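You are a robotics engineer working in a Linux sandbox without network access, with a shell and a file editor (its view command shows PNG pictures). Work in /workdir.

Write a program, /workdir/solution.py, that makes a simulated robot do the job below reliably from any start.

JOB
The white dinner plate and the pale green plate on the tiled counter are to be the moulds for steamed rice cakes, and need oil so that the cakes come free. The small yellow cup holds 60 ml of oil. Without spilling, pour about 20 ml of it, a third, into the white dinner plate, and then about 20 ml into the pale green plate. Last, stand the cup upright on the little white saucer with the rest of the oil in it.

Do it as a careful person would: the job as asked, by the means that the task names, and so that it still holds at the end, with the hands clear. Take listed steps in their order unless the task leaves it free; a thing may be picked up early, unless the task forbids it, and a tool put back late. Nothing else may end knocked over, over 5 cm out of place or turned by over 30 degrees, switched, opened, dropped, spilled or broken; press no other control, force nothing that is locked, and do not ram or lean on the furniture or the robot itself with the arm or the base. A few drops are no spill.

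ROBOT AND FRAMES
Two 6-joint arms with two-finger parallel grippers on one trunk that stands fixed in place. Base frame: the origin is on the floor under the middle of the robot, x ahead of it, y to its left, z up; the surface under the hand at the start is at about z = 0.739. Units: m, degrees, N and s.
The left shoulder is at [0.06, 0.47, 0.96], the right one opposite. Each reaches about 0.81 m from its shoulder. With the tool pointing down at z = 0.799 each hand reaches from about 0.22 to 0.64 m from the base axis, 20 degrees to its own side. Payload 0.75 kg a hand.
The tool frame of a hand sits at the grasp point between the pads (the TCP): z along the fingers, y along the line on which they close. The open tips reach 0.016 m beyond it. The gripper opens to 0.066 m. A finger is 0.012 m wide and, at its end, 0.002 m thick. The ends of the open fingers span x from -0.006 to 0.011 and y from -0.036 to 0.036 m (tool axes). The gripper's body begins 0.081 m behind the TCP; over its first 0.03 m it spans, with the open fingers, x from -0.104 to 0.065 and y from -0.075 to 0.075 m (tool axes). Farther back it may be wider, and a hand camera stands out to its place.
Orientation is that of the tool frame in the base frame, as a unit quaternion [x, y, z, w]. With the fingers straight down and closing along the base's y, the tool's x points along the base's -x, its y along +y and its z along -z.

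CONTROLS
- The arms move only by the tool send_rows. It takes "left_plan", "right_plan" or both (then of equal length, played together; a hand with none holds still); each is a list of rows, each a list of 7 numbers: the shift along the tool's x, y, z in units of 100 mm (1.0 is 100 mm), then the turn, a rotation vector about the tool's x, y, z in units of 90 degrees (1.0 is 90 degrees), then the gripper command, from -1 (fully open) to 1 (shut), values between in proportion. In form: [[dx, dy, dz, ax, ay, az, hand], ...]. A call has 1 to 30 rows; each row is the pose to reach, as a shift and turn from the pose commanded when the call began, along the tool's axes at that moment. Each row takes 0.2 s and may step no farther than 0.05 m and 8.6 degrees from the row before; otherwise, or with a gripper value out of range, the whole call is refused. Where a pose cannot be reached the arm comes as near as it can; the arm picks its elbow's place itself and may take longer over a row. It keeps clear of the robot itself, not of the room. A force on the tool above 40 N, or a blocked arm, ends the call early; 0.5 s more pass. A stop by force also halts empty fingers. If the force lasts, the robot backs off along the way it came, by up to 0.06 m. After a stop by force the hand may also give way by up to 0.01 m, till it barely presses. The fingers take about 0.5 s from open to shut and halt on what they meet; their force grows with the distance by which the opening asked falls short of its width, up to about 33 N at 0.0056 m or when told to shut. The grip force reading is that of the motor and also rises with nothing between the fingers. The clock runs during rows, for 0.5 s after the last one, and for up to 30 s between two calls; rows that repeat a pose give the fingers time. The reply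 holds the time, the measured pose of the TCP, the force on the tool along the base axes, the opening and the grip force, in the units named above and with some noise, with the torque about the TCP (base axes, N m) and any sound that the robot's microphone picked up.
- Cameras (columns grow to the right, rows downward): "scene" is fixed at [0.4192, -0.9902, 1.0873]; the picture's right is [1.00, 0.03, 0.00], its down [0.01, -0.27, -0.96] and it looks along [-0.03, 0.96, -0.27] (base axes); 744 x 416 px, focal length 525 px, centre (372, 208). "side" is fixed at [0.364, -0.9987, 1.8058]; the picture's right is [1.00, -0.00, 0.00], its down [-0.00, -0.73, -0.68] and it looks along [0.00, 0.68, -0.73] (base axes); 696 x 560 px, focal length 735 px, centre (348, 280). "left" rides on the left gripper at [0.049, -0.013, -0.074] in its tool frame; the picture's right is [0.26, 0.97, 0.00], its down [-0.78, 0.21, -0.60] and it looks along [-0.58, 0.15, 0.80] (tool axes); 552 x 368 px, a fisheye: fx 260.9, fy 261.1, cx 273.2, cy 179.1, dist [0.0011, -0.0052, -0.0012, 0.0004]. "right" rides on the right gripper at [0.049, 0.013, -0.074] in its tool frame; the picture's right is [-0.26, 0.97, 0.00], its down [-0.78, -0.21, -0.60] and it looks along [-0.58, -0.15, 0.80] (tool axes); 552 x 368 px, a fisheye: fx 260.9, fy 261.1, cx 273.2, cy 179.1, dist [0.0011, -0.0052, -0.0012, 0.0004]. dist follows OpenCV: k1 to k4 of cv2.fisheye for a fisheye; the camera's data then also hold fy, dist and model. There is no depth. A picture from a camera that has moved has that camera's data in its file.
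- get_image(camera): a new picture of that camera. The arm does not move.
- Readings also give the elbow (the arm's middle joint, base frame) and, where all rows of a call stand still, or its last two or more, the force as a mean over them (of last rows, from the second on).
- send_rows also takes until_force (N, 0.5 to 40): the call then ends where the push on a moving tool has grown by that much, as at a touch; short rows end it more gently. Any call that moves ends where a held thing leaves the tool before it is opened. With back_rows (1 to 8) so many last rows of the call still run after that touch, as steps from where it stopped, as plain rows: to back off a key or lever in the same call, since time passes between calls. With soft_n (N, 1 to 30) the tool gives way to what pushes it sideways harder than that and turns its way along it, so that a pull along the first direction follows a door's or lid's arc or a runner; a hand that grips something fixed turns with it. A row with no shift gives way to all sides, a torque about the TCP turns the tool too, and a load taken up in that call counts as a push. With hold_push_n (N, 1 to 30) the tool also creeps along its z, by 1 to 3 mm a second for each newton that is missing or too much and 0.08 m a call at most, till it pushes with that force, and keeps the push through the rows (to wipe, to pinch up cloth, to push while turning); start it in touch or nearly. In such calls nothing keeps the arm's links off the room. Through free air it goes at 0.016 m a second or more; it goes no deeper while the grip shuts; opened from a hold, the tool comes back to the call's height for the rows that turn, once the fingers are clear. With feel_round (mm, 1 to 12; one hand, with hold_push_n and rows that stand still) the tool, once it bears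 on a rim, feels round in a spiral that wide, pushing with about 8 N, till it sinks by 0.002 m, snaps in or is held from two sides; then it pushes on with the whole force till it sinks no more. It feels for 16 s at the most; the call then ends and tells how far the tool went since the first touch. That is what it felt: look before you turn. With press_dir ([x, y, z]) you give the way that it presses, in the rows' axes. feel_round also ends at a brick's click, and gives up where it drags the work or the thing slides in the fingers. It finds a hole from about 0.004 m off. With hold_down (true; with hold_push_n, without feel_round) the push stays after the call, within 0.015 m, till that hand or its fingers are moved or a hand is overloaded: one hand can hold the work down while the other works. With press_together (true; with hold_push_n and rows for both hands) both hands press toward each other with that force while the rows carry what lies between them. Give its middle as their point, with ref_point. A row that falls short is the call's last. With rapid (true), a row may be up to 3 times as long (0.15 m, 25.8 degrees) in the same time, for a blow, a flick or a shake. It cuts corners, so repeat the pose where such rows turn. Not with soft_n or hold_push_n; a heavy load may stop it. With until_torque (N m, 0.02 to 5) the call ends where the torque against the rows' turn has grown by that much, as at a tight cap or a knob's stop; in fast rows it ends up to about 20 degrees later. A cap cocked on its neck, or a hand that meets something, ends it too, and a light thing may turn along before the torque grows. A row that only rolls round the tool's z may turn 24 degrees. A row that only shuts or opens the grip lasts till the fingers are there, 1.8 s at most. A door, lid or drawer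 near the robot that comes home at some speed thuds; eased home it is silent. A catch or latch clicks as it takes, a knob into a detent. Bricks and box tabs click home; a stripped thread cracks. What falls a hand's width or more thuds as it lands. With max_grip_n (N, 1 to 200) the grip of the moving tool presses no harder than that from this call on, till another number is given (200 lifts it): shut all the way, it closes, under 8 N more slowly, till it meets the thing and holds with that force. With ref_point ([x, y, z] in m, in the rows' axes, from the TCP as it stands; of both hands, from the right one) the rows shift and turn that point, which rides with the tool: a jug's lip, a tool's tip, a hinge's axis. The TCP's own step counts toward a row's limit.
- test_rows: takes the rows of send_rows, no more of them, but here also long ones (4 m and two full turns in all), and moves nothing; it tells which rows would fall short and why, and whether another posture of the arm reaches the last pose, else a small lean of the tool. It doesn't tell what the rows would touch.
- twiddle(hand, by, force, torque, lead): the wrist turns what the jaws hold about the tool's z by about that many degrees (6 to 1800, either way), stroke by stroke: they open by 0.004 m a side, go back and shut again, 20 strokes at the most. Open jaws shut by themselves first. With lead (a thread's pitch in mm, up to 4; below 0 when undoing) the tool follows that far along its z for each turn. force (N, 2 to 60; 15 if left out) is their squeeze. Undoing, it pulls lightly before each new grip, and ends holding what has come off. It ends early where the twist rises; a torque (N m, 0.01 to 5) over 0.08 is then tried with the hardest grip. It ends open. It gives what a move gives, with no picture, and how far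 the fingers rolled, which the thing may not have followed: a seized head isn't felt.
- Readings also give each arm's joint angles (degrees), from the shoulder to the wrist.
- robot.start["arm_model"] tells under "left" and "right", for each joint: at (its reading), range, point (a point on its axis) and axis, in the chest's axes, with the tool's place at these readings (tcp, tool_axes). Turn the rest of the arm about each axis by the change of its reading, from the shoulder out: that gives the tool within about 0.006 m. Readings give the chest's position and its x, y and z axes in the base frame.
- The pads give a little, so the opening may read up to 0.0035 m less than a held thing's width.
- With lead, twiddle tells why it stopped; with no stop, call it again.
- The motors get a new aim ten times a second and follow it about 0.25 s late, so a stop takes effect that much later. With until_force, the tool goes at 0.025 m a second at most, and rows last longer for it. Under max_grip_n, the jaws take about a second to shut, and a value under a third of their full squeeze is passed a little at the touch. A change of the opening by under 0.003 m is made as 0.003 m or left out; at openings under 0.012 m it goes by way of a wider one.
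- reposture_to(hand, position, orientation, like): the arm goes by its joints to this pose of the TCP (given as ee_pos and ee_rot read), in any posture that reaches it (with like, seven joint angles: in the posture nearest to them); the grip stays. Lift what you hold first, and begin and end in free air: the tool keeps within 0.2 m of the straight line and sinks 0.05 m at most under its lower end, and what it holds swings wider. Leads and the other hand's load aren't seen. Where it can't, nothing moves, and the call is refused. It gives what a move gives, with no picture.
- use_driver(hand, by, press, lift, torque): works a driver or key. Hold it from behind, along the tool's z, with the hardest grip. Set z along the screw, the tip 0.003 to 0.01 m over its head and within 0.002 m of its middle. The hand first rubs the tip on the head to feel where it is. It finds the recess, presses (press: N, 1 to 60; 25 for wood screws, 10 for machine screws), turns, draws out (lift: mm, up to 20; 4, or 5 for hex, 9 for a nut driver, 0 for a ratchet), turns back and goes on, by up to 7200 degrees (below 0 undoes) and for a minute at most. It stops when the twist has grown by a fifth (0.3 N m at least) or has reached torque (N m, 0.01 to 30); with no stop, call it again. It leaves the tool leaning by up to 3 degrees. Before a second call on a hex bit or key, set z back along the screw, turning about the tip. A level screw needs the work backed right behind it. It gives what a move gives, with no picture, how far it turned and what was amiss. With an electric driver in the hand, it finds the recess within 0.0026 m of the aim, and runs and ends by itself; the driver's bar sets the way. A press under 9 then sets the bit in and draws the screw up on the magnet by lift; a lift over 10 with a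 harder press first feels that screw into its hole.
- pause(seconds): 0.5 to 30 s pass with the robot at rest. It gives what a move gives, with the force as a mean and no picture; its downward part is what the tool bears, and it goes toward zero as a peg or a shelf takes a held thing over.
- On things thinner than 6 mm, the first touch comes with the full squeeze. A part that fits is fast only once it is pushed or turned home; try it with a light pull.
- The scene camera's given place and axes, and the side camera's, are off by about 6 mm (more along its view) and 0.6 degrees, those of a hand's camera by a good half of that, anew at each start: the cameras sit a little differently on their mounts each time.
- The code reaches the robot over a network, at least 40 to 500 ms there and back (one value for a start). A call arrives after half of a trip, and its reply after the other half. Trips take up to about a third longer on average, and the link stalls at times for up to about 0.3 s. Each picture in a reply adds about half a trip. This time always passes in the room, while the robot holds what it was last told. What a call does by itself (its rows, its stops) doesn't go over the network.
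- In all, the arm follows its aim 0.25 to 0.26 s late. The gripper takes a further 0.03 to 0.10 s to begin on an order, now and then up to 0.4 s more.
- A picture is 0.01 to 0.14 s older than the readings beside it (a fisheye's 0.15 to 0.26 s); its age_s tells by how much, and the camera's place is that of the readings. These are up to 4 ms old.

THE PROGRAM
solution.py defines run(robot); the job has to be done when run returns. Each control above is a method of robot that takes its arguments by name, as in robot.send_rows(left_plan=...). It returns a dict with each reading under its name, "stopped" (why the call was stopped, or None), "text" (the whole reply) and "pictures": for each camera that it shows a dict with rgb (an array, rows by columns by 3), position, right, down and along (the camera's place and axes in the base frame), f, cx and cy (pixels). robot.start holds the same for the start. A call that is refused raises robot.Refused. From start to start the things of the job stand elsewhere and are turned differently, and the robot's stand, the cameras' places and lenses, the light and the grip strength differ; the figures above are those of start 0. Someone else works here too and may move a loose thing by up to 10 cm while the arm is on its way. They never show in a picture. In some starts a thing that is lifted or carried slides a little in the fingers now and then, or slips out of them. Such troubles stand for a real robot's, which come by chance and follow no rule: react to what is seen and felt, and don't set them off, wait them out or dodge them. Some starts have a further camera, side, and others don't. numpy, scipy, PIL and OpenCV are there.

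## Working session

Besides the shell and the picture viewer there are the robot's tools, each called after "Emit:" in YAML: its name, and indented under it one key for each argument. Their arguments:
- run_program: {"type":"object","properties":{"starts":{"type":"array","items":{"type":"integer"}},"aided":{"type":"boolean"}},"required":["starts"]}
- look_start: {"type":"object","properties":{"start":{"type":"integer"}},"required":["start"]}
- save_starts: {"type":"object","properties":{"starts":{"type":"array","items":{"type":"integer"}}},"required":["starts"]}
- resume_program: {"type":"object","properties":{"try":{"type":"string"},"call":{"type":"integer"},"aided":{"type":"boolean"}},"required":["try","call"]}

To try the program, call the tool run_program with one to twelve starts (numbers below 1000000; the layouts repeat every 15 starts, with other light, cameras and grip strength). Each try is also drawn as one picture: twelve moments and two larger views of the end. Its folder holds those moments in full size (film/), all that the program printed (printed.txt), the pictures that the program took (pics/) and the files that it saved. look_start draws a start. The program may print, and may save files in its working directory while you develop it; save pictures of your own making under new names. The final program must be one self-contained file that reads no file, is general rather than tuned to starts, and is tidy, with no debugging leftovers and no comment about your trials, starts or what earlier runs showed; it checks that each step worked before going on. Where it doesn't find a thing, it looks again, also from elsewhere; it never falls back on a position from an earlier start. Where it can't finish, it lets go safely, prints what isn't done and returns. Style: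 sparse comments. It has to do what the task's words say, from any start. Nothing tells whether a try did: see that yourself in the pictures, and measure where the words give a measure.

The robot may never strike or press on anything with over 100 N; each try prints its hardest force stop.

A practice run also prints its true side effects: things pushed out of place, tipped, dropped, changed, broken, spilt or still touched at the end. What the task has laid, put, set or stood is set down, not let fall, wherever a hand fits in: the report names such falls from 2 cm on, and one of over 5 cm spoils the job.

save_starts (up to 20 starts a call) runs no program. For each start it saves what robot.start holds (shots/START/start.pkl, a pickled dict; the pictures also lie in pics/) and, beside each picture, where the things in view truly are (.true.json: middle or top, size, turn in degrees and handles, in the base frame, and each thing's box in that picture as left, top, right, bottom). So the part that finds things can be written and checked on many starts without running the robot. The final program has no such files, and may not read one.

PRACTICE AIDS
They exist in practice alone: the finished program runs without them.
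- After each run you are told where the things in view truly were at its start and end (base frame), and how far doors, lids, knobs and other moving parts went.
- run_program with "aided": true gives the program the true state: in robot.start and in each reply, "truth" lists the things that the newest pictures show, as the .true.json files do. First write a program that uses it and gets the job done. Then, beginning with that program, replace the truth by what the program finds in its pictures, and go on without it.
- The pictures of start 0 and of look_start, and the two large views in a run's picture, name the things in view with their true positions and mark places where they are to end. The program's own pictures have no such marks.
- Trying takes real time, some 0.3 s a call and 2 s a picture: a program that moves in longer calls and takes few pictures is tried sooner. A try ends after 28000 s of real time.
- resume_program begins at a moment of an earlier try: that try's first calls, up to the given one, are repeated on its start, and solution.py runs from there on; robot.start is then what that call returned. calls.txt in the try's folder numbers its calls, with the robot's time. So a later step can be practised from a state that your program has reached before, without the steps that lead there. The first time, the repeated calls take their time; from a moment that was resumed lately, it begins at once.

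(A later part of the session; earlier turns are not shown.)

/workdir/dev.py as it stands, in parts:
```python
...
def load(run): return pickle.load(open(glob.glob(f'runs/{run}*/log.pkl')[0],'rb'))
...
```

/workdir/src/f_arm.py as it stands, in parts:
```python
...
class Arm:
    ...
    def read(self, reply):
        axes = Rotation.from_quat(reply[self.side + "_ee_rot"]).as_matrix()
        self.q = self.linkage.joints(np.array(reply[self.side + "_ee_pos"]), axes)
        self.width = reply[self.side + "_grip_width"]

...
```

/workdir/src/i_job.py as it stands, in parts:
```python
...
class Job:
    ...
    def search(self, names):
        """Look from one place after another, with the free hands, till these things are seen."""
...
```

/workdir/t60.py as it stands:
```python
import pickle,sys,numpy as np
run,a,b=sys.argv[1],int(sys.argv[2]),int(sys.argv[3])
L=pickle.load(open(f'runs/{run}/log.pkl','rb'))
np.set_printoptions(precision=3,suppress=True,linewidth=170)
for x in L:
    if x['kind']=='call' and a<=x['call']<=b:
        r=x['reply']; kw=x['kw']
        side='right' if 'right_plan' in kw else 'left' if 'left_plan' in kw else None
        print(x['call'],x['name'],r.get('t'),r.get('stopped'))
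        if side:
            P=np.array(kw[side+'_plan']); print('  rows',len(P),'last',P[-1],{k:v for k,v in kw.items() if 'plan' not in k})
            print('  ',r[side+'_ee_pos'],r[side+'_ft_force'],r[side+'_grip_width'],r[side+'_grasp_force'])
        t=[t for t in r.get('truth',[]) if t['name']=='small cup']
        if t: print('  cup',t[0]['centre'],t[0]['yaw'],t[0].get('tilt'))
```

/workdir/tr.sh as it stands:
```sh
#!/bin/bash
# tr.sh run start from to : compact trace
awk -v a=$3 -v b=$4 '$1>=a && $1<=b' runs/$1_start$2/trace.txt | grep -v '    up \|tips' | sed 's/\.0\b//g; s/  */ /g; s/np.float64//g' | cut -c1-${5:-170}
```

Emit:
run_program:
  starts: [0,1,7,8,11,12,13,14]
  aided: true

```text
start 0: the program ran to its end; ended at 327 s after 208 calls; force stops 0; side effects: none; picture: runs/023_start0/film.png
truly, at the start (base frame, m): small cup middle [0.337, -0.14, 0.767], turned 101.0 degrees; dinner plate middle [0.422, -0.357, 0.749], turned 127.0 degrees; cake plate middle [0.422, 0.204, 0.75], turned -81.0 degrees; dipping saucer middle [0.608, -0.127, 0.75], turned -36.0 degrees; plastic colander middle [0.666, 0.17, 0.774], turned -90.0 degrees; bag of garlic middle [0.689, 0.272, 1.16], turned -90.0 degrees; steel dipper middle [0.752, -0.188, 1.262], turned 0.0 degrees; hand towel middle [0.762, -0.281, 1.187], its own corners [[0.739, -0.235, 1.139], [0.756, -0.346, 1.051], [0.766, -0.278, 1.367], [0.781, -0.236, 1.13]], 19% lying open
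truly, at the end (base frame, m): small cup middle [0.618, -0.133, 0.775], turned -33.0 degrees; dinner plate middle [0.422, -0.357, 0.749], turned 127.0 degrees; cake plate middle [0.422, 0.204, 0.75], turned -81.0 degrees; dipping saucer middle [0.61, -0.128, 0.75], turned -35.0 degrees; rice bowl middle [0.562, 0.425, 0.765], turned -60.0 degrees; bag of garlic middle [0.689, 0.272, 1.16], turned -90.0 degrees; infrared hob dial middle [0.41, 0.649, 0.769], turned to 0.0 degrees (shut 0.0, open 180.0); glass pot lid middle [0.695, 0.478, 0.843], turned -90.0 degrees; dish rag middle [0.692, -0.372, 0.763], its own corners [[0.717, -0.283, 0.742], [0.711, -0.419, 0.742], [0.731, -0.432, 0.844], [0.581, -0.3, 0.743]], 43% lying open; small steel pot middle [0.695, 0.478, 0.78], turned -55.0 degrees; plastic colander middle [0.666, 0.17, 0.774], turned -90.0 degrees; hand towel middle [0.762, -0.281, 1.187], its own corners [[0.739, -0.235, 1.139], [0.756, -0.346, 1.051], [0.766, -0.278, 1.367], [0.781, -0.236, 1.13]], 19% lying open; kitchen tap spout middle [0.686, -0.66, 0.976], turned to 0.0 degrees (shut -45.0, open 25.0); steel dipper middle [0.752, -0.188, 1.262], turned 0.0 degrees
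truly, parts that move: kitchen tap spout turns from -45 (shut) to 25 (open) degrees: 0 at the start, 0 to 0 on the way, 0 at the end; infrared hob dial turns from 0 (shut) to 180 (open) degrees: 0 at the start, 0 to 0 on the way, 0 at the end; kitchen tap lever turns from 0 (shut) to 50 (open) degrees: 0 at the start, 0 to 0 on the way, 0 at the end
poured {'dinner plate': 20.2, 'green plate': 18.9} left 20.1 t 327.0 real 1503 ["EXC close_on Upset('the cup slid down in the fingers')", "EXC take Upset('the cup slid down in the fingers')", "EXC come_over Upset('the cup slid down in the fingers')"]

start 1: the program ran to its end; ended at 345 s after 194 calls; force stops 0; side effects: yellow cup tipped; spilled 18 ml or g; something was spilt; picture: runs/023_start1/film.png
truly, at the start (base frame, m): small cup middle [0.367, -0.011, 0.767], turned 139.0 degrees; dinner plate middle [0.442, -0.218, 0.749], turned 14.0 degrees; cake plate middle [0.423, 0.245, 0.75], turned -64.0 degrees; dipping saucer middle [0.507, 0.002, 0.75], turned -48.0 degrees; plastic colander middle [0.666, 0.27, 0.774], turned -90.0 degrees; bag of garlic middle [0.689, 0.372, 1.16], turned -90.0 degrees; dish rag middle [0.692, -0.272, 0.763], its own corners [[0.717, -0.183, 0.742], [0.711, -0.319, 0.742], [0.731, -0.332, 0.844], [0.581, -0.2, 0.743]], 43% lying open; steel dipper middle [0.752, -0.088, 1.262], turned 0.0 degrees; hand towel middle [0.766, 0.185, 1.158], its own corners [[0.751, 0.249, 1.059], [0.764, 0.117, 1.107], [0.775, 0.128, 1.069], [0.785, 0.245, 1.107]], 17% lying open; hand towel middle [0.762, -0.181, 1.187], its own corners [[0.739, -0.135, 1.139], [0.756, -0.246, 1.051], [0.766, -0.178, 1.367], [0.782, -0.136, 1.13]], 19% lying open
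truly, at the end (base frame, m): small cup middle [0.422, 0.014, 0.757], turned 70.0 degrees; dinner plate middle [0.442, -0.218, 0.749], turned 14.0 degrees; cake plate middle [0.423, 0.245, 0.75], turned -64.0 degrees; dipping saucer middle [0.52, -0.009, 0.75], turned -55.0 degrees; bag of garlic middle [0.689, 0.372, 1.16], turned -90.0 degrees; rice bowl middle [0.562, 0.525, 0.765], turned -60.0 degrees; kitchen tap spout middle [0.686, -0.56, 0.976], turned to 0.0 degrees (shut -45.0, open 25.0); plastic colander middle [0.666, 0.27, 0.774], turned -90.0 degrees; seasoning tub middle [0.62, 0.495, 1.331], turned -90.0 degrees; dish rag middle [0.692, -0.272, 0.763], its own corners [[0.717, -0.183, 0.742], [0.711, -0.319, 0.742], [0.731, -0.332, 0.844], [0.581, -0.2, 0.743]], 43% lying open; round serving tray middle [0.77, -0.477, 0.99], turned -90.0 degrees; kitchen tap lever middle [0.679, -0.527, 0.788], turned to 0.0 degrees (shut 0.0, open 50.0); glass pot lid middle [0.695, 0.578, 0.843], turned -90.0 degrees; tub lid middle [0.62, 0.495, 1.371], turned -90.0 degrees; hand towel middle [0.766, 0.185, 1.158], its own corners [[0.751, 0.249, 1.059], [0.764, 0.117, 1.107], [0.775, 0.128, 1.069], [0.785, 0.245, 1.107]], 17% lying open
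truly, parts that move: kitchen tap spout turns from -45 (shut) to 25 (open) degrees: 0 at the start, 0 to 0 on the way, 0 at the end; kitchen tap lever turns from 0 (shut) to 50 (open) degrees: 0 at the start, 0 to 0 on the way, 0 at the end
Not done: the cup on the saucer. Reason: the cup is not to be seen standing upright.
poured {'dinner plate': 19.7, 'green plate': 19.9} left 19.5 t 344.3 real 1597 ["EXC close_on Upset('the cup slid down in the fingers')", "EXC take Upset('the cup slid down in the fingers')", "EXC come_over Upset('the cup slid in the fingers')", "EXC follow Upset('the cup slipped out of the fingers')", "SEARCH ['cup']"]

start 7: the program ran to its end; ended at 103 s after 57 calls; force stops 0; side effects: yellow cup tipped; spilled 21 ml or g; something was spilt; picture: runs/023_start7/film.png
truly, at the start (base frame, m): small cup middle [0.418, -0.025, 0.767], turned 64.0 degrees; dinner plate middle [0.436, -0.226, 0.749], turned 153.0 degrees; cake plate middle [0.435, 0.277, 0.75], turned -160.0 degrees; dipping saucer middle [0.538, 0.0, 0.75], turned -36.0 degrees; plastic colander middle [0.666, 0.27, 0.774], turned -90.0 degrees; bag of garlic middle [0.689, 0.372, 1.16], turned -90.0 degrees
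truly, at the end (base frame, m): small cup middle [0.4, -0.174, 0.769], turned 130.0 degrees; dinner plate middle [0.436, -0.226, 0.749], turned 153.0 degrees; cake plate middle [0.435, 0.277, 0.75], turned -160.0 degrees; dipping saucer middle [0.538, 0.0, 0.75], turned -36.0 degrees; bag of garlic middle [0.689, 0.372, 1.16], turned -90.0 degrees; rice bowl middle [0.562, 0.525, 0.765], turned -60.0 degrees; kitchen tap spout middle [0.686, -0.56, 0.976], turned to 0.0 degrees (shut -45.0, open 25.0); plastic colander middle [0.666, 0.27, 0.774], turned -90.0 degrees; seasoning tub middle [0.62, 0.495, 1.331], turned -90.0 degrees; kitchen tap lever middle [0.679, -0.527, 0.788], turned to 0.0 degrees (shut 0.0, open 50.0); round serving tray middle [0.77, -0.477, 0.99], turned -90.0 degrees; dish rag middle [0.692, -0.271, 0.763], its own corners [[0.717, -0.183, 0.742], [0.711, -0.319, 0.742], [0.732, -0.331, 0.844], [0.581, -0.2, 0.743]], 43% lying open; glass pot lid middle [0.695, 0.578, 0.843], turned -90.0 degrees
truly, parts that move: kitchen tap spout turns from -45 (shut) to 25 (open) degrees: 0 at the start, 0 to 0 on the way, 0 at the end; kitchen tap lever turns from 0 (shut) to 50 (open) degrees: 0 at the start, 0 to 0 on the way, 0 at the end
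Not done: oil in the dinner plate, oil in the green plate, the cup on the saucer. Reason: the cup is not to be seen standing upright.
poured {'dinner plate': 0.0, 'green plate': 0.0} left 60.0 t 102.2 real 649 ["EXC come_over Upset('the cup slid in the fingers')", "EXC follow Upset('the cup slipped out of the fingers')", "SEARCH ['cup']", "SEARCH ['cup']", "SEARCH ['cup']"]

start 8: the program ran to its end; ended at 260 s after 145 calls; force stops 0; side effects: yellow cup is still touched; picture: runs/023_start8/film.png
truly, at the start (base frame, m): small cup middle [0.409, -0.042, 0.767], turned 118.0 degrees; dinner plate middle [0.423, -0.271, 0.749], turned 59.0 degrees; cake plate middle [0.367, 0.127, 0.75], turned 82.0 degrees; dipping saucer middle [0.58, -0.016, 0.75], turned -153.0 degrees; plastic colander middle [0.666, 0.27, 0.774], turned -90.0 degrees; dish rag middle [0.692, -0.272, 0.763], its own corners [[0.717, -0.183, 0.742], [0.711, -0.319, 0.742], [0.731, -0.332, 0.844], [0.581, -0.2, 0.743]], 43% lying open
truly, at the end (base frame, m): small cup middle [0.361, 0.379, 0.983], turned 159.0 degrees; dinner plate middle [0.423, -0.271, 0.749], turned 59.0 degrees; cake plate middle [0.367, 0.127, 0.75], turned 83.0 degrees; dipping saucer middle [0.58, -0.016, 0.75], turned -153.0 degrees; bag of garlic middle [0.689, 0.372, 1.16], turned -90.0 degrees; rice bowl middle [0.562, 0.525, 0.765], turned -60.0 degrees; kitchen tap spout middle [0.686, -0.56, 0.976], turned to 0.0 degrees (shut -45.0, open 25.0); plastic colander middle [0.666, 0.27, 0.774], turned -90.0 degrees; seasoning tub middle [0.62, 0.495, 1.331], turned -90.0 degrees; kitchen tap lever middle [0.679, -0.527, 0.788], turned to 0.0 degrees (shut 0.0, open 50.0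); round serving tray middle [0.77, -0.477, 0.99], turned -90.0 degrees; dish rag middle [0.692, -0.272, 0.763], its own corners [[0.717, -0.183, 0.742], [0.711, -0.319, 0.742], [0.731, -0.332, 0.844], [0.581, -0.2, 0.743]], 43% lying open; glass pot lid middle [0.695, 0.578, 0.843], turned -90.0 degrees; tub lid middle [0.62, 0.495, 1.371], turned -90.0 degrees; hand towel middle [0.766, 0.185, 1.158], its own corners [[0.751, 0.249, 1.059], [0.764, 0.117, 1.107], [0.775, 0.128, 1.069], [0.785, 0.245, 1.107]], 17% lying open
truly, parts that move: kitchen tap spout turns from -45 (shut) to 25 (open) degrees: 0 at the start, 0 to 0 on the way, 0 at the end; kitchen tap lever turns from 0 (shut) to 50 (open) degrees: 0 at the start, 0 to 0 on the way, 0 at the end
Not done: oil in the green plate, the cup on the saucer. Reason: the cup could not be found.
poured {'dinner plate': 20.2, 'green plate': 0.0} left 39.7 t 259.6 real 1359 ["EXC come_over Upset('the cup slid down in the fingers')", "EXC come_over Upset('the cup slid in the fingers')", "EXC follow Upset('the cup slipped out of the fingers')", "EXC follow Upset('the cup slipped out of the fingers')", "SEARCH ['cup']"]

start 11: the program ran to its end; ended at 319 s after 157 calls; force stops 0; side effects: spilled 10 ml or g; something was spilt; picture: runs/023_start11/film.png
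truly, at the start (base frame, m): small cup middle [0.446, -0.021, 0.767], turned -98.0 degrees; dinner plate middle [0.421, -0.263, 0.749], turned 77.0 degrees; cake plate middle [0.393, 0.226, 0.75], turned 143.0 degrees; dipping saucer middle [0.612, -0.154, 0.75], turned 91.0 degrees; bag of garlic middle [0.689, 0.322, 1.16], turned -90.0 degrees; plastic colander middle [0.666, 0.22, 0.774], turned -90.0 degrees; hand towel middle [0.766, 0.135, 1.158], its own corners [[0.751, 0.2, 1.059], [0.764, 0.068, 1.107], [0.775, 0.078, 1.069], [0.785, 0.196, 1.107]], 17% lying open; steel dipper middle [0.752, -0.138, 1.262], turned 0.0 degrees
truly, at the end (base frame, m): small cup middle [0.615, -0.139, 0.777], turned 82.0 degrees; dinner plate middle [0.421, -0.263, 0.749], turned 77.0 degrees; cake plate middle [0.393, 0.226, 0.75], turned 143.0 degrees; dipping saucer middle [0.612, -0.151, 0.75], turned 88.0 degrees; bag of garlic middle [0.689, 0.322, 1.16], turned -90.0 degrees; rice bowl middle [0.562, 0.475, 0.765], turned -60.0 degrees; seasoning tub middle [0.62, 0.445, 1.331], turned -90.0 degrees; kitchen tap spout middle [0.686, -0.61, 0.976], turned to 0.0 degrees (shut -45.0, open 25.0); plastic colander middle [0.666, 0.22, 0.774], turned -90.0 degrees; glass pot lid middle [0.695, 0.528, 0.843], turned -90.0 degrees; dish rag middle [0.692, -0.321, 0.763], its own corners [[0.717, -0.233, 0.742], [0.711, -0.369, 0.742], [0.732, -0.381, 0.844], [0.581, -0.25, 0.743]], 43% lying open; infrared hob dial middle [0.41, 0.699, 0.769], turned to 0.0 degrees (shut 0.0, open 180.0); round serving tray middle [0.77, -0.527, 0.99], turned -90.0 degrees; kitchen tap lever middle [0.679, -0.577, 0.788], turned to 0.0 degrees (shut 0.0, open 50.0); small steel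 pot middle [0.695, 0.528, 0.78], turned -55.0 degrees; hand towel middle [0.762, -0.231, 1.187], its own corners [[0.739, -0.185, 1.139], [0.756, -0.296, 1.051], [0.766, -0.228, 1.367], [0.782, -0.186, 1.13]], 19% lying open
truly, parts that move: kitchen tap spout turns from -45 (shut) to 25 (open) degrees: 0 at the start, 0 to 0 on the way, 0 at the end; kitchen tap lever turns from 0 (shut) to 50 (open) degrees: 0 at the start, 0 to 0 on the way, 0 at the end; infrared hob dial turns from 0 (shut) to 180 (open) degrees: 0 at the start, 0 to 0 on the way, 0 at the end
poured {'dinner plate': 19.0, 'green plate': 17.6} left 14.2 t 319.1 real 1559 ["!! send_rows {'stopped': 'stopped in row 2 (right hand): the held thing left th", "EXC close_on Upset('the right arm was stopped (stopped in row 2 (right hand): t"]

start 12: the program ran to its end; ended at 109 s after 43 calls; force stops 0; side effects: yellow cup tipped; spilled 53 ml or g; something was spilt; picture: runs/023_start12/film.png
truly, at the start (base frame, m): small cup middle [0.4, 0.028, 0.767], turned -143.0 degrees; dinner plate middle [0.416, -0.242, 0.749], turned 159.0 degrees; cake plate middle [0.381, 0.209, 0.75], turned -4.0 degrees; dipping saucer middle [0.573, -0.042, 0.75], turned -2.0 degrees; bag of garlic middle [0.689, 0.372, 1.16], turned -90.0 degrees; plastic colander middle [0.666, 0.27, 0.774], turned -90.0 degrees; hand towel middle [0.766, 0.185, 1.158], its own corners [[0.751, 0.249, 1.059], [0.764, 0.117, 1.107], [0.775, 0.128, 1.069], [0.785, 0.245, 1.107]], 17% lying open; steel dipper middle [0.752, -0.088, 1.262], turned 0.0 degrees
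truly, at the end (base frame, m): small cup middle [0.449, 0.145, 0.777], turned 118.0 degrees; dinner plate middle [0.416, -0.242, 0.749], turned 159.0 degrees; cake plate middle [0.381, 0.21, 0.75], turned -4.0 degrees; dipping saucer middle [0.573, -0.042, 0.75], turned -2.0 degrees; bag of garlic middle [0.689, 0.372, 1.16], turned -90.0 degrees; rice bowl middle [0.562, 0.525, 0.765], turned -60.0 degrees; kitchen tap spout middle [0.686, -0.56, 0.976], turned to 0.0 degrees (shut -45.0, open 25.0); plastic colander middle [0.666, 0.27, 0.774], turned -90.0 degrees; kitchen tap lever middle [0.679, -0.527, 0.788], turned to 0.0 degrees (shut 0.0, open 50.0); round serving tray middle [0.77, -0.477, 0.99], turned -90.0 degrees; glass pot lid middle [0.695, 0.578, 0.843], turned -90.0 degrees; dish rag middle [0.692, -0.272, 0.763], its own corners [[0.717, -0.183, 0.742], [0.711, -0.319, 0.742], [0.731, -0.332, 0.844], [0.581, -0.2, 0.743]], 43% lying open
truly, parts that move: kitchen tap spout turns from -45 (shut) to 25 (open) degrees: 0 at the start, 0 to 0 on the way, 0 at the end; kitchen tap lever turns from 0 (shut) to 50 (open) degrees: 0 at the start, 0 to 0 on the way, 0 at the end
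Not done: oil in the dinner plate, oil in the green plate, the cup on the saucer. Reason: the cup is not to be seen standing upright.
poured {'dinner plate': 0.0, 'green plate': 0.0} left None t 108.5 real 621 ["EXC follow Upset('the cup slipped out of the fingers')", "SEARCH ['cup']", "SEARCH ['cup']", "SEARCH ['cup']", "SEARCH ['cup']"]

start 13: the program ran to its end; ended at 260 s after 152 calls; force stops 0; side effects: none; picture: runs/023_start13/film.png
truly, at the start (base frame, m): small cup middle [0.428, -0.005, 0.767], turned -25.0 degrees; dinner plate middle [0.46, -0.185, 0.749], turned 93.0 degrees; cake plate middle [0.395, 0.187, 0.75], turned 86.0 degrees; dipping saucer middle [0.581, 0.078, 0.75], turned -17.0 degrees; plastic colander middle [0.666, 0.27, 0.774], turned -90.0 degrees; bag of garlic middle [0.689, 0.372, 1.16], turned -90.0 degrees; rice bowl middle [0.562, 0.525, 0.765], turned -60.0 degrees; steel dipper middle [0.752, -0.088, 1.262], turned 0.0 degrees; hand towel middle [0.766, 0.185, 1.158], its own corners [[0.751, 0.249, 1.059], [0.764, 0.117, 1.107], [0.775, 0.128, 1.069], [0.785, 0.245, 1.107]], 17% lying open
truly, at the end (base frame, m): small cup middle [0.592, 0.079, 0.776], turned 11.0 degrees; dinner plate middle [0.46, -0.185, 0.749], turned 93.0 degrees; cake plate middle [0.395, 0.187, 0.75], turned 86.0 degrees; dipping saucer middle [0.584, 0.077, 0.75], turned -18.0 degrees; bag of garlic middle [0.689, 0.372, 1.16], turned -90.0 degrees; rice bowl middle [0.562, 0.525, 0.765], turned -60.0 degrees; kitchen tap spout middle [0.686, -0.56, 0.976], turned to 0.0 degrees (shut -45.0, open 25.0); plastic colander middle [0.666, 0.27, 0.774], turned -90.0 degrees; round serving tray middle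 [0.77, -0.477, 0.99], turned -90.0 degrees; kitchen tap lever middle [0.679, -0.527, 0.788], turned to 0.0 degrees (shut 0.0, open 50.0); dish rag middle [0.692, -0.272, 0.763], its own corners [[0.717, -0.183, 0.742], [0.711, -0.319, 0.742], [0.731, -0.332, 0.844], [0.581, -0.2, 0.743]], 43% lying open; glass pot lid middle [0.695, 0.578, 0.843], turned -90.0 degrees
truly, parts that move: kitchen tap spout turns from -45 (shut) to 25 (open) degrees: 0 at the start, 0 to 0 on the way, 0 at the end; kitchen tap lever turns from 0 (shut) to 50 (open) degrees: 0 at the start, 0 to 0 on the way, 0 at the end
poured {'dinner plate': 20.5, 'green plate': 18.3} left 21.7 t 260.2 real 1349 ["!! send_rows {'stopped': 'stopped in row 2 (right hand): the held thing left th", "EXC come_over Upset('the right arm was stopped (stopped in row 2 (right hand): "]

start 14: the program ran to its end; ended at 180 s after 112 calls; force stops 0; side effects: yellow cup tipped; picture: runs/023_start14/film.png
truly, at the start (base frame, m): small cup middle [0.438, 0.083, 0.767], turned 70.0 degrees; dinner plate middle [0.445, -0.232, 0.749], turned 31.0 degrees; cake plate middle [0.422, 0.25, 0.75], turned 92.0 degrees; dipping saucer middle [0.54, 0.054, 0.75], turned 8.0 degrees; bag of garlic middle [0.689, 0.372, 1.16], turned -90.0 degrees; steel dipper middle [0.752, -0.088, 1.262], turned 0.0 degrees
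truly, at the end (base frame, m): small cup middle [0.447, -0.217, 0.765], turned -6.0 degrees; dinner plate middle [0.445, -0.232, 0.749], turned 31.0 degrees; cake plate middle [0.422, 0.25, 0.75], turned 92.0 degrees; dipping saucer middle [0.54, 0.054, 0.75], turned 8.0 degrees; bag of garlic middle [0.689, 0.372, 1.16], turned -90.0 degrees; rice bowl middle [0.562, 0.525, 0.765], turned -60.0 degrees; kitchen tap spout middle [0.686, -0.56, 0.976], turned to 0.0 degrees (shut -45.0, open 25.0); plastic colander middle [0.666, 0.27, 0.774], turned -90.0 degrees; seasoning tub middle [0.62, 0.495, 1.331], turned -90.0 degrees; kitchen tap lever middle [0.679, -0.527, 0.788], turned to 0.0 degrees (shut 0.0, open 50.0); round serving tray middle [0.77, -0.477, 0.99], turned -90.0 degrees; dish rag middle [0.692, -0.271, 0.763], its own corners [[0.717, -0.183, 0.742], [0.711, -0.319, 0.742], [0.732, -0.331, 0.844], [0.581, -0.2, 0.743]], 43% lying open; glass pot lid middle [0.695, 0.578, 0.843], turned -90.0 degrees
truly, parts that move: kitchen tap spout turns from -45 (shut) to 25 (open) degrees: 0 at the start, 0 to 0 on the way, 0 at the end; kitchen tap lever turns from 0 (shut) to 50 (open) degrees: 0 at the start, 0 to 0 on the way, 0 at the end
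Not done: oil in the dinner plate, oil in the green plate, the cup on the saucer. Reason: the cup is not to be seen standing upright.
poured {'dinner plate': 0.0, 'green plate': 0.0} left 59.3 t 179.6 real 1077 ["EXC close_on Upset('the cup slid down in the fingers')", "EXC come_over Upset('the cup slid in the fingers')", "EXC follow Upset('the cup slipped out of the fingers')", "SEARCH ['cup']", "SEARCH ['cup']"]
```

```bash
cd /workdir && cat > t63.py <<'E'
import pickle,sys,re,numpy as np
def show(run,span=14,only=None):
    L=open(f'runs/{run}/trace.txt').read().split('\n'); G=pickle.load(open(f'runs/{run}/log.pkl','rb'))
    calls={x['call']:x for x in G if x['kind']=='call'}
    for k,i in enumerate([i for i,l in enumerate(L) if 'EMULATE' in l or (only=='rest' and 'REST' in l)]):
        if isinstance(only,list) and k not in only: continue
        c0=int(L[i].split()[0]); print('==',run,L[i].split(None,2)[2],'call',c0)
        for c in range(c0-(3 if only=='rest' else 0),c0+span):
            if c not in calls: break
            r=calls[c]['reply']; kw=calls[c]['kw']; t=[t for t in r.get('truth',[]) if t['name']=='small cup']
            side='right' if 'right_plan' in kw else 'left' if 'left_plan' in kw else None
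            notes=[re.sub(r'\.0\b','',l.split(None,2)[2])[:58] for l in L if l[:3].strip()==str(c) and re.search('in hand|REST|EXC|SET|PLAN|CLOSE',l)]
            print(' ',c,side and (np.round(np.array(r[side+'_ee_pos'])*1e3).astype(int).tolist(),round(r[side+'_grip_width']*1e3,1),kw.get('max_grip_n','')) or 'pic',t and (np.round(np.array(t[0]['centre'])*1e3).astype(int).tolist(),int(t[0]['yaw']),t[0].get('tilt')),*notes)
            if any('EXC' in n and ('down' in n or 'out of' in n) for n in notes): break
if __name__=='__main__':
    for a in sys.argv[2:]:
        run,*only=a.split(':'); show(run,int(sys.argv[1]),(only[0] if only[0]=='rest' else eval('['+only[0]+']')) if only else None)
E
python3 t63.py 16 023_start7 023_start14 023_start12 023_start1:2| sed 's/[][(),]//g'
```

```text
== 023_start7 EMULATE lift1 call 14
  14 410 -43 806 47.9 '' 418 -28 799 64 1
  15 409 -43 792 47.9 '' 417 -28 785 64 1
  16 410 -43 792 56.4 '' 416 -33 809 55 43
  17 411 -42 790 54.1 2 415 -29 808 61 39
  18 406 -33 793 54.1 '' 411 -19 810 61 39
  19 405 -32 793 53.4 30 410 -18 811 61 39
  20 409 -38 809 53.4 '' 413 -24 828 61 38
  21 pic 413 -25 828 61 38 in hand None guess 2.5 -0 -23.2 -0.1 0.4
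  22 pic 413 -25 828 61 38 in hand None guess 2.5 -0 -23.2 -0.1 0.4
  23 pic 413 -25 828 61 37 in hand None guess 2.5 -0 -23.2 -0.1 0.4
  24 pic 413 -25 828 61 37 in hand None guess 2.5 -0 -23.2 -0.1 0.4
  25 pic 413 -25 829 61 37 in hand None guess 2.5 -0 -23.2 -0.1 0.4
  26 416 -66 810 53.4 '' 410 -53 829 100 37
  27 424 -99 808 53.4 '' 409 -93 826 139 38
  28 430 -129 808 53.4 '' 413 -134 826 178 37
  29 430 -129 810 56.1 '' 401 -174 769 130 88
== 023_start7 EMULATE rim:dinner plate call 28
  28 430 -129 808 53.4 '' 413 -134 826 178 37
  29 430 -129 810 56.1 '' 401 -174 769 130 88
  30 431 -130 811 0.0 2 400 -174 769 130 88
  31 431 -130 812 0.0 30 400 -174 769 130 88
  32 pic 400 -174 769 130 88 in hand None guess 2.5 -0 -23.2 -0.1 0.4 EXC come_over Upset'the cup slid in the fingers'
  33 431 -130 813 0.0 '' 400 -174 769 130 88 EXC follow Upset'the cup slipped out of the fingers'
== 023_start14 EMULATE lift2 call 46
  46 376 -6 809 47.9 '' 359 4 805 156 1
  47 376 -6 793 47.9 '' 359 4 789 156 0
  48 376 -6 793 55.8 '' 360 6 767 152 0
  49 376 -7 793 50.5 2 360 6 767 152 0
  50 373 5 795 50.5 '' 357 17 768 152 1
  51 373 5 795 49.7 30 356 18 768 151 1
  52 375 -6 808 49.7 '' 358 7 781 152 0
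  53 pic 358 7 781 152 0 in hand '7.7 0.1 -3.5' '-0.1 -0.8' guess 6.8 -0 -2 REST
  54 374 -8 803 49.7 '' 358 5 777 152 0
  55 376 -6 800 49.7 '' 359 7 774 152 0
  56 376 -5 797 49.7 '' 359 7 770 151 0
  57 376 -5 793 49.7 '' 359 8 767 152 0
  58 376 -5 792 49.7 '' 359 8 767 152 0
  59 376 -5 792 49.6 '' 359 8 767 152 0
  60 376 -4 792 49.6 '' 359 8 767 152 0
  61 376 -5 793 50.3 2 359 8 767 152 0
== 023_start14 EMULATE slope:dinner plate call 83
  83 433 -160 807 48.0 '' 448 -177 801 -37 1
  84 434 -160 809 56.0 '' 447 -217 765 -6 88
  85 435 -161 809 0.0 2 447 -217 765 -6 88
  86 435 -161 810 0.0 30 447 -217 765 -6 88
  87 pic 447 -217 765 -6 88 in hand None guess 5.6 -0.3 -23.8 -0.3 -0.5 EXC come_over Upset'the cup slid in the fingers'
  88 434 -163 810 0.0 '' 447 -217 765 -6 88 EXC follow Upset'the cup slipped out of the fingers'
== 023_start12 EMULATE lift1 call 13
  13 420 30 805 49.3 '' 401 25 798 -144 1
  14 421 31 799 49.3 '' 402 27 792 -144 1
  15 421 30 798 54.5 '' 449 145 777 118 88
  16 421 31 800 0.0 2 449 145 777 118 88
  17 417 21 800 0.0 '' 449 145 777 118 88
  18 417 21 800 0.0 30 449 145 777 118 88
  19 419 32 810 0.0 '' 449 145 777 118 88 EXC follow Upset'the cup slipped out of the fingers'
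== 023_start1 EMULATE slope:saucer call 165
  165 472 11 815 48.4 '' 471 32 802 85 0
  166 474 13 818 56.2 '' 466 34 774 73 8
  167 475 13 818 5.9 2 482 10 776 93 19
  168 474 13 817 5.1 30 481 10 775 93 19
  169 pic 481 10 775 93 19 in hand None guess -4.9 0.3 -17.8 -23.7 0.3 EXC come_over Upset'the cup slid in the fingers'
  170 476 15 821 5.1 '' 483 12 779 93 19 EXC follow Upset'the cup slipped out of the fingers'
```

```bash
cd /workdir && python3 t63.py 20 023_start8 023_start0| sed 's/[][(),]//g' | cut -c1-130 | awk 'NR<=95'
```

```text
== 023_start8 EMULATE floor:dinner plate:dry call 22
  22 424 -242 805 48.4 '' 407 -253 800 -152 1
  23 424 -243 805 56.4 '' 407 -253 775 -152 0
  24 425 -242 805 50.8 2 408 -254 775 -152 0
  25 425 -242 805 50.0 30 408 -254 775 -152 0
  26 pic 408 -254 775 -152 0 in hand '4.7 0.4 0.4' '0.7 0.6' guess 4.5 0.3 -24. REST
  27 425 -242 805 50.0 '' 408 -253 775 -152 0
  28 425 -242 805 50.0 '' 408 -253 774 -152 0
  29 426 -242 805 50.0 '' 408 -253 774 -152 0
  30 426 -242 805 50.0 '' 408 -253 775 -152 0
  31 426 -241 805 50.8 2 408 -253 775 -152 0
  32 pic 408 -253 775 -152 0 in hand '4.7 0.4 0.3' '0.3 0.5' guess 4.7 0.4 0.4
  33 426 -242 805 50.8 '' 408 -253 775 -152 0
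  34 425 -242 805 65.6 '' 408 -254 775 -152 0
  35 423 -244 884 65.6 '' 408 -254 775 -152 0 EXC come_over Upset'the cup slid down in the fingers'
== 023_start8 EMULATE slope:green plate call 91
  91 370 64 808 48.0 '' 357 61 801 -142 0
  92 370 64 811 56.0 '' 368 90 775 -89 0
  93 372 64 814 0.0 2 372 92 775 -84 0
  94 372 64 815 0.0 30 372 92 775 -84 0
  95 pic 372 92 775 -84 0 in hand None guess 2.3 -0.4 -22.1 -7.7 -0.6 EXC come_over Upset'the cup slid in the fingers'
  96 371 66 817 0.0 '' 372 92 775 -84 0 EXC follow Upset'the cup slipped out of the fingers'
== 023_start8 EMULATE lift4 call 109
  109 373 109 816 48.0 '' 372 92 810 -85 0
  110 373 108 819 56.0 '' 371 90 775 -87 0
  111 373 107 822 0.0 2 371 90 775 -87 0
  112 364 99 825 0.0 '' 371 90 775 -87 0
  113 364 99 826 0.0 30 371 90 775 -87 0
  114 376 107 817 0.0 '' 371 90 775 -87 0 EXC follow Upset'the cup slipped out of the fingers'
== 023_start0 EMULATE lift1 call 13
  13 348 -163 806 49.8 '' 340 -141 776 102 7
  14 348 -163 796 49.8 '' 339 -140 767 103 7
  15 348 -163 792 55.8 '' 342 -143 767 102 0
  16 348 -164 791 49.9 2 343 -142 767 102 0
  17 337 -160 790 49.9 '' 332 -138 767 102 0
  18 336 -160 791 49.3 30 331 -139 767 102 1
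  19 347 -165 804 49.3 '' 342 -143 780 102 0
  20 pic 342 -143 780 102 0 in hand '-0.7 -0 -5' '1 -0' guess 5.5 0 -24.8 0. REST
  21 347 -164 804 49.3 '' 343 -143 780 102 0
  22 347 -166 797 49.3 '' 343 -144 773 102 1
  23 346 -166 792 49.3 '' 341 -144 768 102 0
  24 346 -166 790 49.3 '' 342 -144 767 102 0
  25 347 -166 790 49.3 '' 342 -144 767 102 0
  26 347 -165 790 49.3 '' 342 -144 767 102 0
  27 347 -165 791 49.9 2 342 -144 767 102 0
  28 pic 342 -144 767 102 0 in hand '-0.7 -0 -5' '0.7 -0' guess -0.7 -0 -5 1
  29 347 -165 791 49.9 '' 342 -144 767 102 0
  30 347 -165 791 65.8 '' 343 -143 767 102 0
  31 347 -165 872 65.8 '' 343 -143 767 102 0 EXC close_on Upset'the cup slid down in the fingers'
== 023_start0 EMULATE floor:dinner plate:wet call 60
  60 414 -330 801 47.9 '' 404 -347 797 -125 1
  61 414 -330 801 55.8 '' 404 -348 775 -123 0
  62 414 -330 801 49.9 2 405 -348 775 -124 0
  63 414 -330 801 49.3 30 405 -348 775 -124 0
  64 pic 405 -348 775 -124 0 in hand '7.6 0.2 -6.2' '11.1 -2.4' guess 5.4 -0.1  REST
  65 415 -328 808 49.3 '' 406 -347 782 -124 0
  66 412 -334 808 49.3 '' 403 -353 781 -124 0
  67 412 -335 808 49.3 '' 403 -353 782 -124 0
  68 412 -335 804 49.3 '' 403 -354 777 -124 0
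  69 412 -334 801 49.3 '' 403 -353 775 -124 0
  70 413 -333 801 49.3 '' 404 -352 774 -124 0
  71 413 -333 801 49.3 '' 404 -352 775 -124 0
  72 413 -333 801 49.9 2 404 -352 775 -124 0
  73 pic 404 -352 775 -124 0 in hand '7 -0 -3.4' '-0.3 0.5' guess 7.6 0.2 -6.2
  74 413 -333 801 49.9 '' 404 -352 775 -124 0
  75 413 -333 801 66.0 '' 404 -352 775 -124 0
  76 415 -333 882 66.0 '' 404 -352 775 -124 0 EXC take Upset'the cup slid down in the fingers'
== 023_start0 EMULATE slope:saucer call 169
  169 580 -107 803 48.1 '' 594 -114 799 -27 0
  170 580 -107 802 56.1 '' 595 -112 780 -30 15
  171 580 -107 802 53.4 2 594 -111 780 -29 14
  172 580 -107 802 49.6 30 596 -112 783 -27 12
  173 pic 596 -112 783 -27 12 in hand '-7.5 0.7 -4.2' '-34.7 -1.5' guess -8.1 -0 REST
  174 581 -108 810 49.6 '' 597 -113 790 -27 12
  175 616 -125 807 49.6 '' 632 -131 788 -27 12
  176 616 -126 804 49.6 '' 632 -131 784 -27 12
  177 617 -126 803 49.5 '' 632 -132 783 -27 11
  178 617 -126 801 49.3 '' 634 -131 782 -26 11
  179 616 -126 802 49.3 '' 633 -131 782 -26 11
  180 616 -126 802 49.9 2 633 -131 782 -26 11
  181 pic 633 -131 782 -26 11 in hand '-9.5 -0.8 -3.1' '-35.9 -3.3' guess -7.5 0
  182 607 -126 800 49.9 '' 624 -131 782 -25 8
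  183 607 -126 801 65.8 '' 620 -131 777 -25 4
  184 568 -146 883 65.8 '' 620 -131 777 -25 4 EXC come_over Upset'the cup slid down in the fingers'
```

```bash
cd /workdir && ./tr.sh 023 8 114 130 150 | grep -v 'seen\|level' | head -30; python3 t60.py 023_start8 114 118
```

```text
114 193 EXC follow Upset('the cup slipped out of the fingers')
114 193 put cup [379 114 811]
116 201.1 move left n=7 to [376 116 894] err [-0.1 1 -4.5] [0.4 0.3 0] q [-50 52 72 2 68 -88] lead [0 1.8 -0.3 0.1 0.2 -0.1] w 0.0368
116 201.1 PLAN grasp green plate left lean 0 facing -125 handle False
117 202.9 move left n=5 to [372 105 872] err [-0.5 -1 0.6] [-0.4 -0.2 -0] q [-51 49 71 2 66 -103] lead [-0.2 -0.9 -0.6 -0.1 -0.1 -0.4] w 0.0368
118 202.9 pic 33 left pick_up ([0.375, 0.082, 0.837], -66, 0)
118 202.9 cup False handle False
118 202.9 SEARCH ['cup']
119 208.2 move left n=21 to [381 364 1018] err [-2.2 1.4 -2.4] [-0.3 0.6 0] q [-24 80 88 10 86 58] lead [-0.2 1 -0.1 0.8 0.3 -0.3] w 0.0368
120 208.2 pic 34 right overview ([0.36, 0.382, 0.982], 159, 10)
120 208.2 cup False handle False
121 208.2 pic 35 left overview ([0.36, 0.382, 0.982], 159, 10)
121 208.2 cup False handle False
122 210.6 move right n=7 to [343 -215 978] err [-2.5 -3.3 1.3] [-0.1 0.1 0.3] q [43 67 80 -2 88 -10] lead [0.2 -1 -0.9 0.1 0.2 0.3] w 0.0656
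123 210.6 pic 36 right overview ([0.36, 0.382, 0.982], 159, 10)
123 210.6 cup False handle False
124 212.9 move right n=7 to [381 -364 1018] err [0.4 -0.9 0.3] [0.2 -0.4 -0.2] q [23 79 88 -8 87 -54] lead [0.1 1 0.1 -0.3 0.2 0] w 0.0656
125 214.9 move left n=7 to [343 215 978] err [-2.6 -1.2 0.3] [-0.2 0.2 -0] q [-45 67 79 3 86 13] lead [-0 -1 -0.7 0.2 0.3 -0.2] w 0.0368
126 214.9 pic 37 left overview ([0.315, 0.221, 0.946], -176, 10)
126 214.9 cup False handle False
127 217.2 move left n=7 to [381 364 1018] err [1.6 -0.2 -0.3] [-0.3 -0.2 -0.1] q [-24 80 87 10 86 58] lead [-0.2 1.2 0.3 0.7 0 -0.4] w 0.0368
128 220.7 move right n=14 to [334 -120 978] err [0.3 -0.2 -0.3] [-0.2 -0.3 0.3] q [53 61 71 -0 81 54] lead [0.1 -0.5 -0.4 0 -0.2 0.2] w 0.0656
129 220.7 pic 38 right overview ([0.364, 0.381, 0.984], 159, 9)
129 220.7 cup False handle False
130 224.3 move right n=14 to [381 -364 1018] err [-0.1 0.9 0] [0.5 -0.2 -0] q [24 79 88 -8 87 -54] lead [0.1 0.9 0.1 -0.5 0.1 0.1] w 0.0656
114 send_rows 193.0 None
  rows 6 last [-0.154  0.052  0.272 -0.02  -0.003  0.002  1.   ] {}
   [0.3763, 0.1069, 0.8173] [0.1, -2.0, 4.9] 0.0 17.3
  cup [0.371, 0.09, 0.775] -87.0 0
115 send_rows 199.1 None
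  rows 3 last [ 0.  0.  0.  0.  0.  0. -1.] {}
   [0.3751, 0.1082, 0.8152] [0.5, -1.1, 6.0] 0.0368 0.1
  cup [0.377, 0.092, 0.775] -80.0 0
116 send_rows 201.1 None
  rows 7 last [-0.036 -0.037 -1.022  0.022 -0.003 -0.005 -1.   ] {}
   [0.3738, 0.111, 0.8956] [0.7, -0.5, -9.6] 0.0368 0.0
  cup [0.375, 0.095, 0.854] -80.0 0
117 send_rows 202.9 None
  rows 5 last [ 0.153 -0.049  0.378 -0.021  0.004 -0.157 -1.   ] {}
   [0.3692, 0.0978, 0.8786] [-7.7, 9.7, 1.8] 0.0368 0.0
  cup [0.376, 0.082, 0.838] -66.0 0
118 get_image None None
  cup [0.375, 0.082, 0.837] -66.0 0
```

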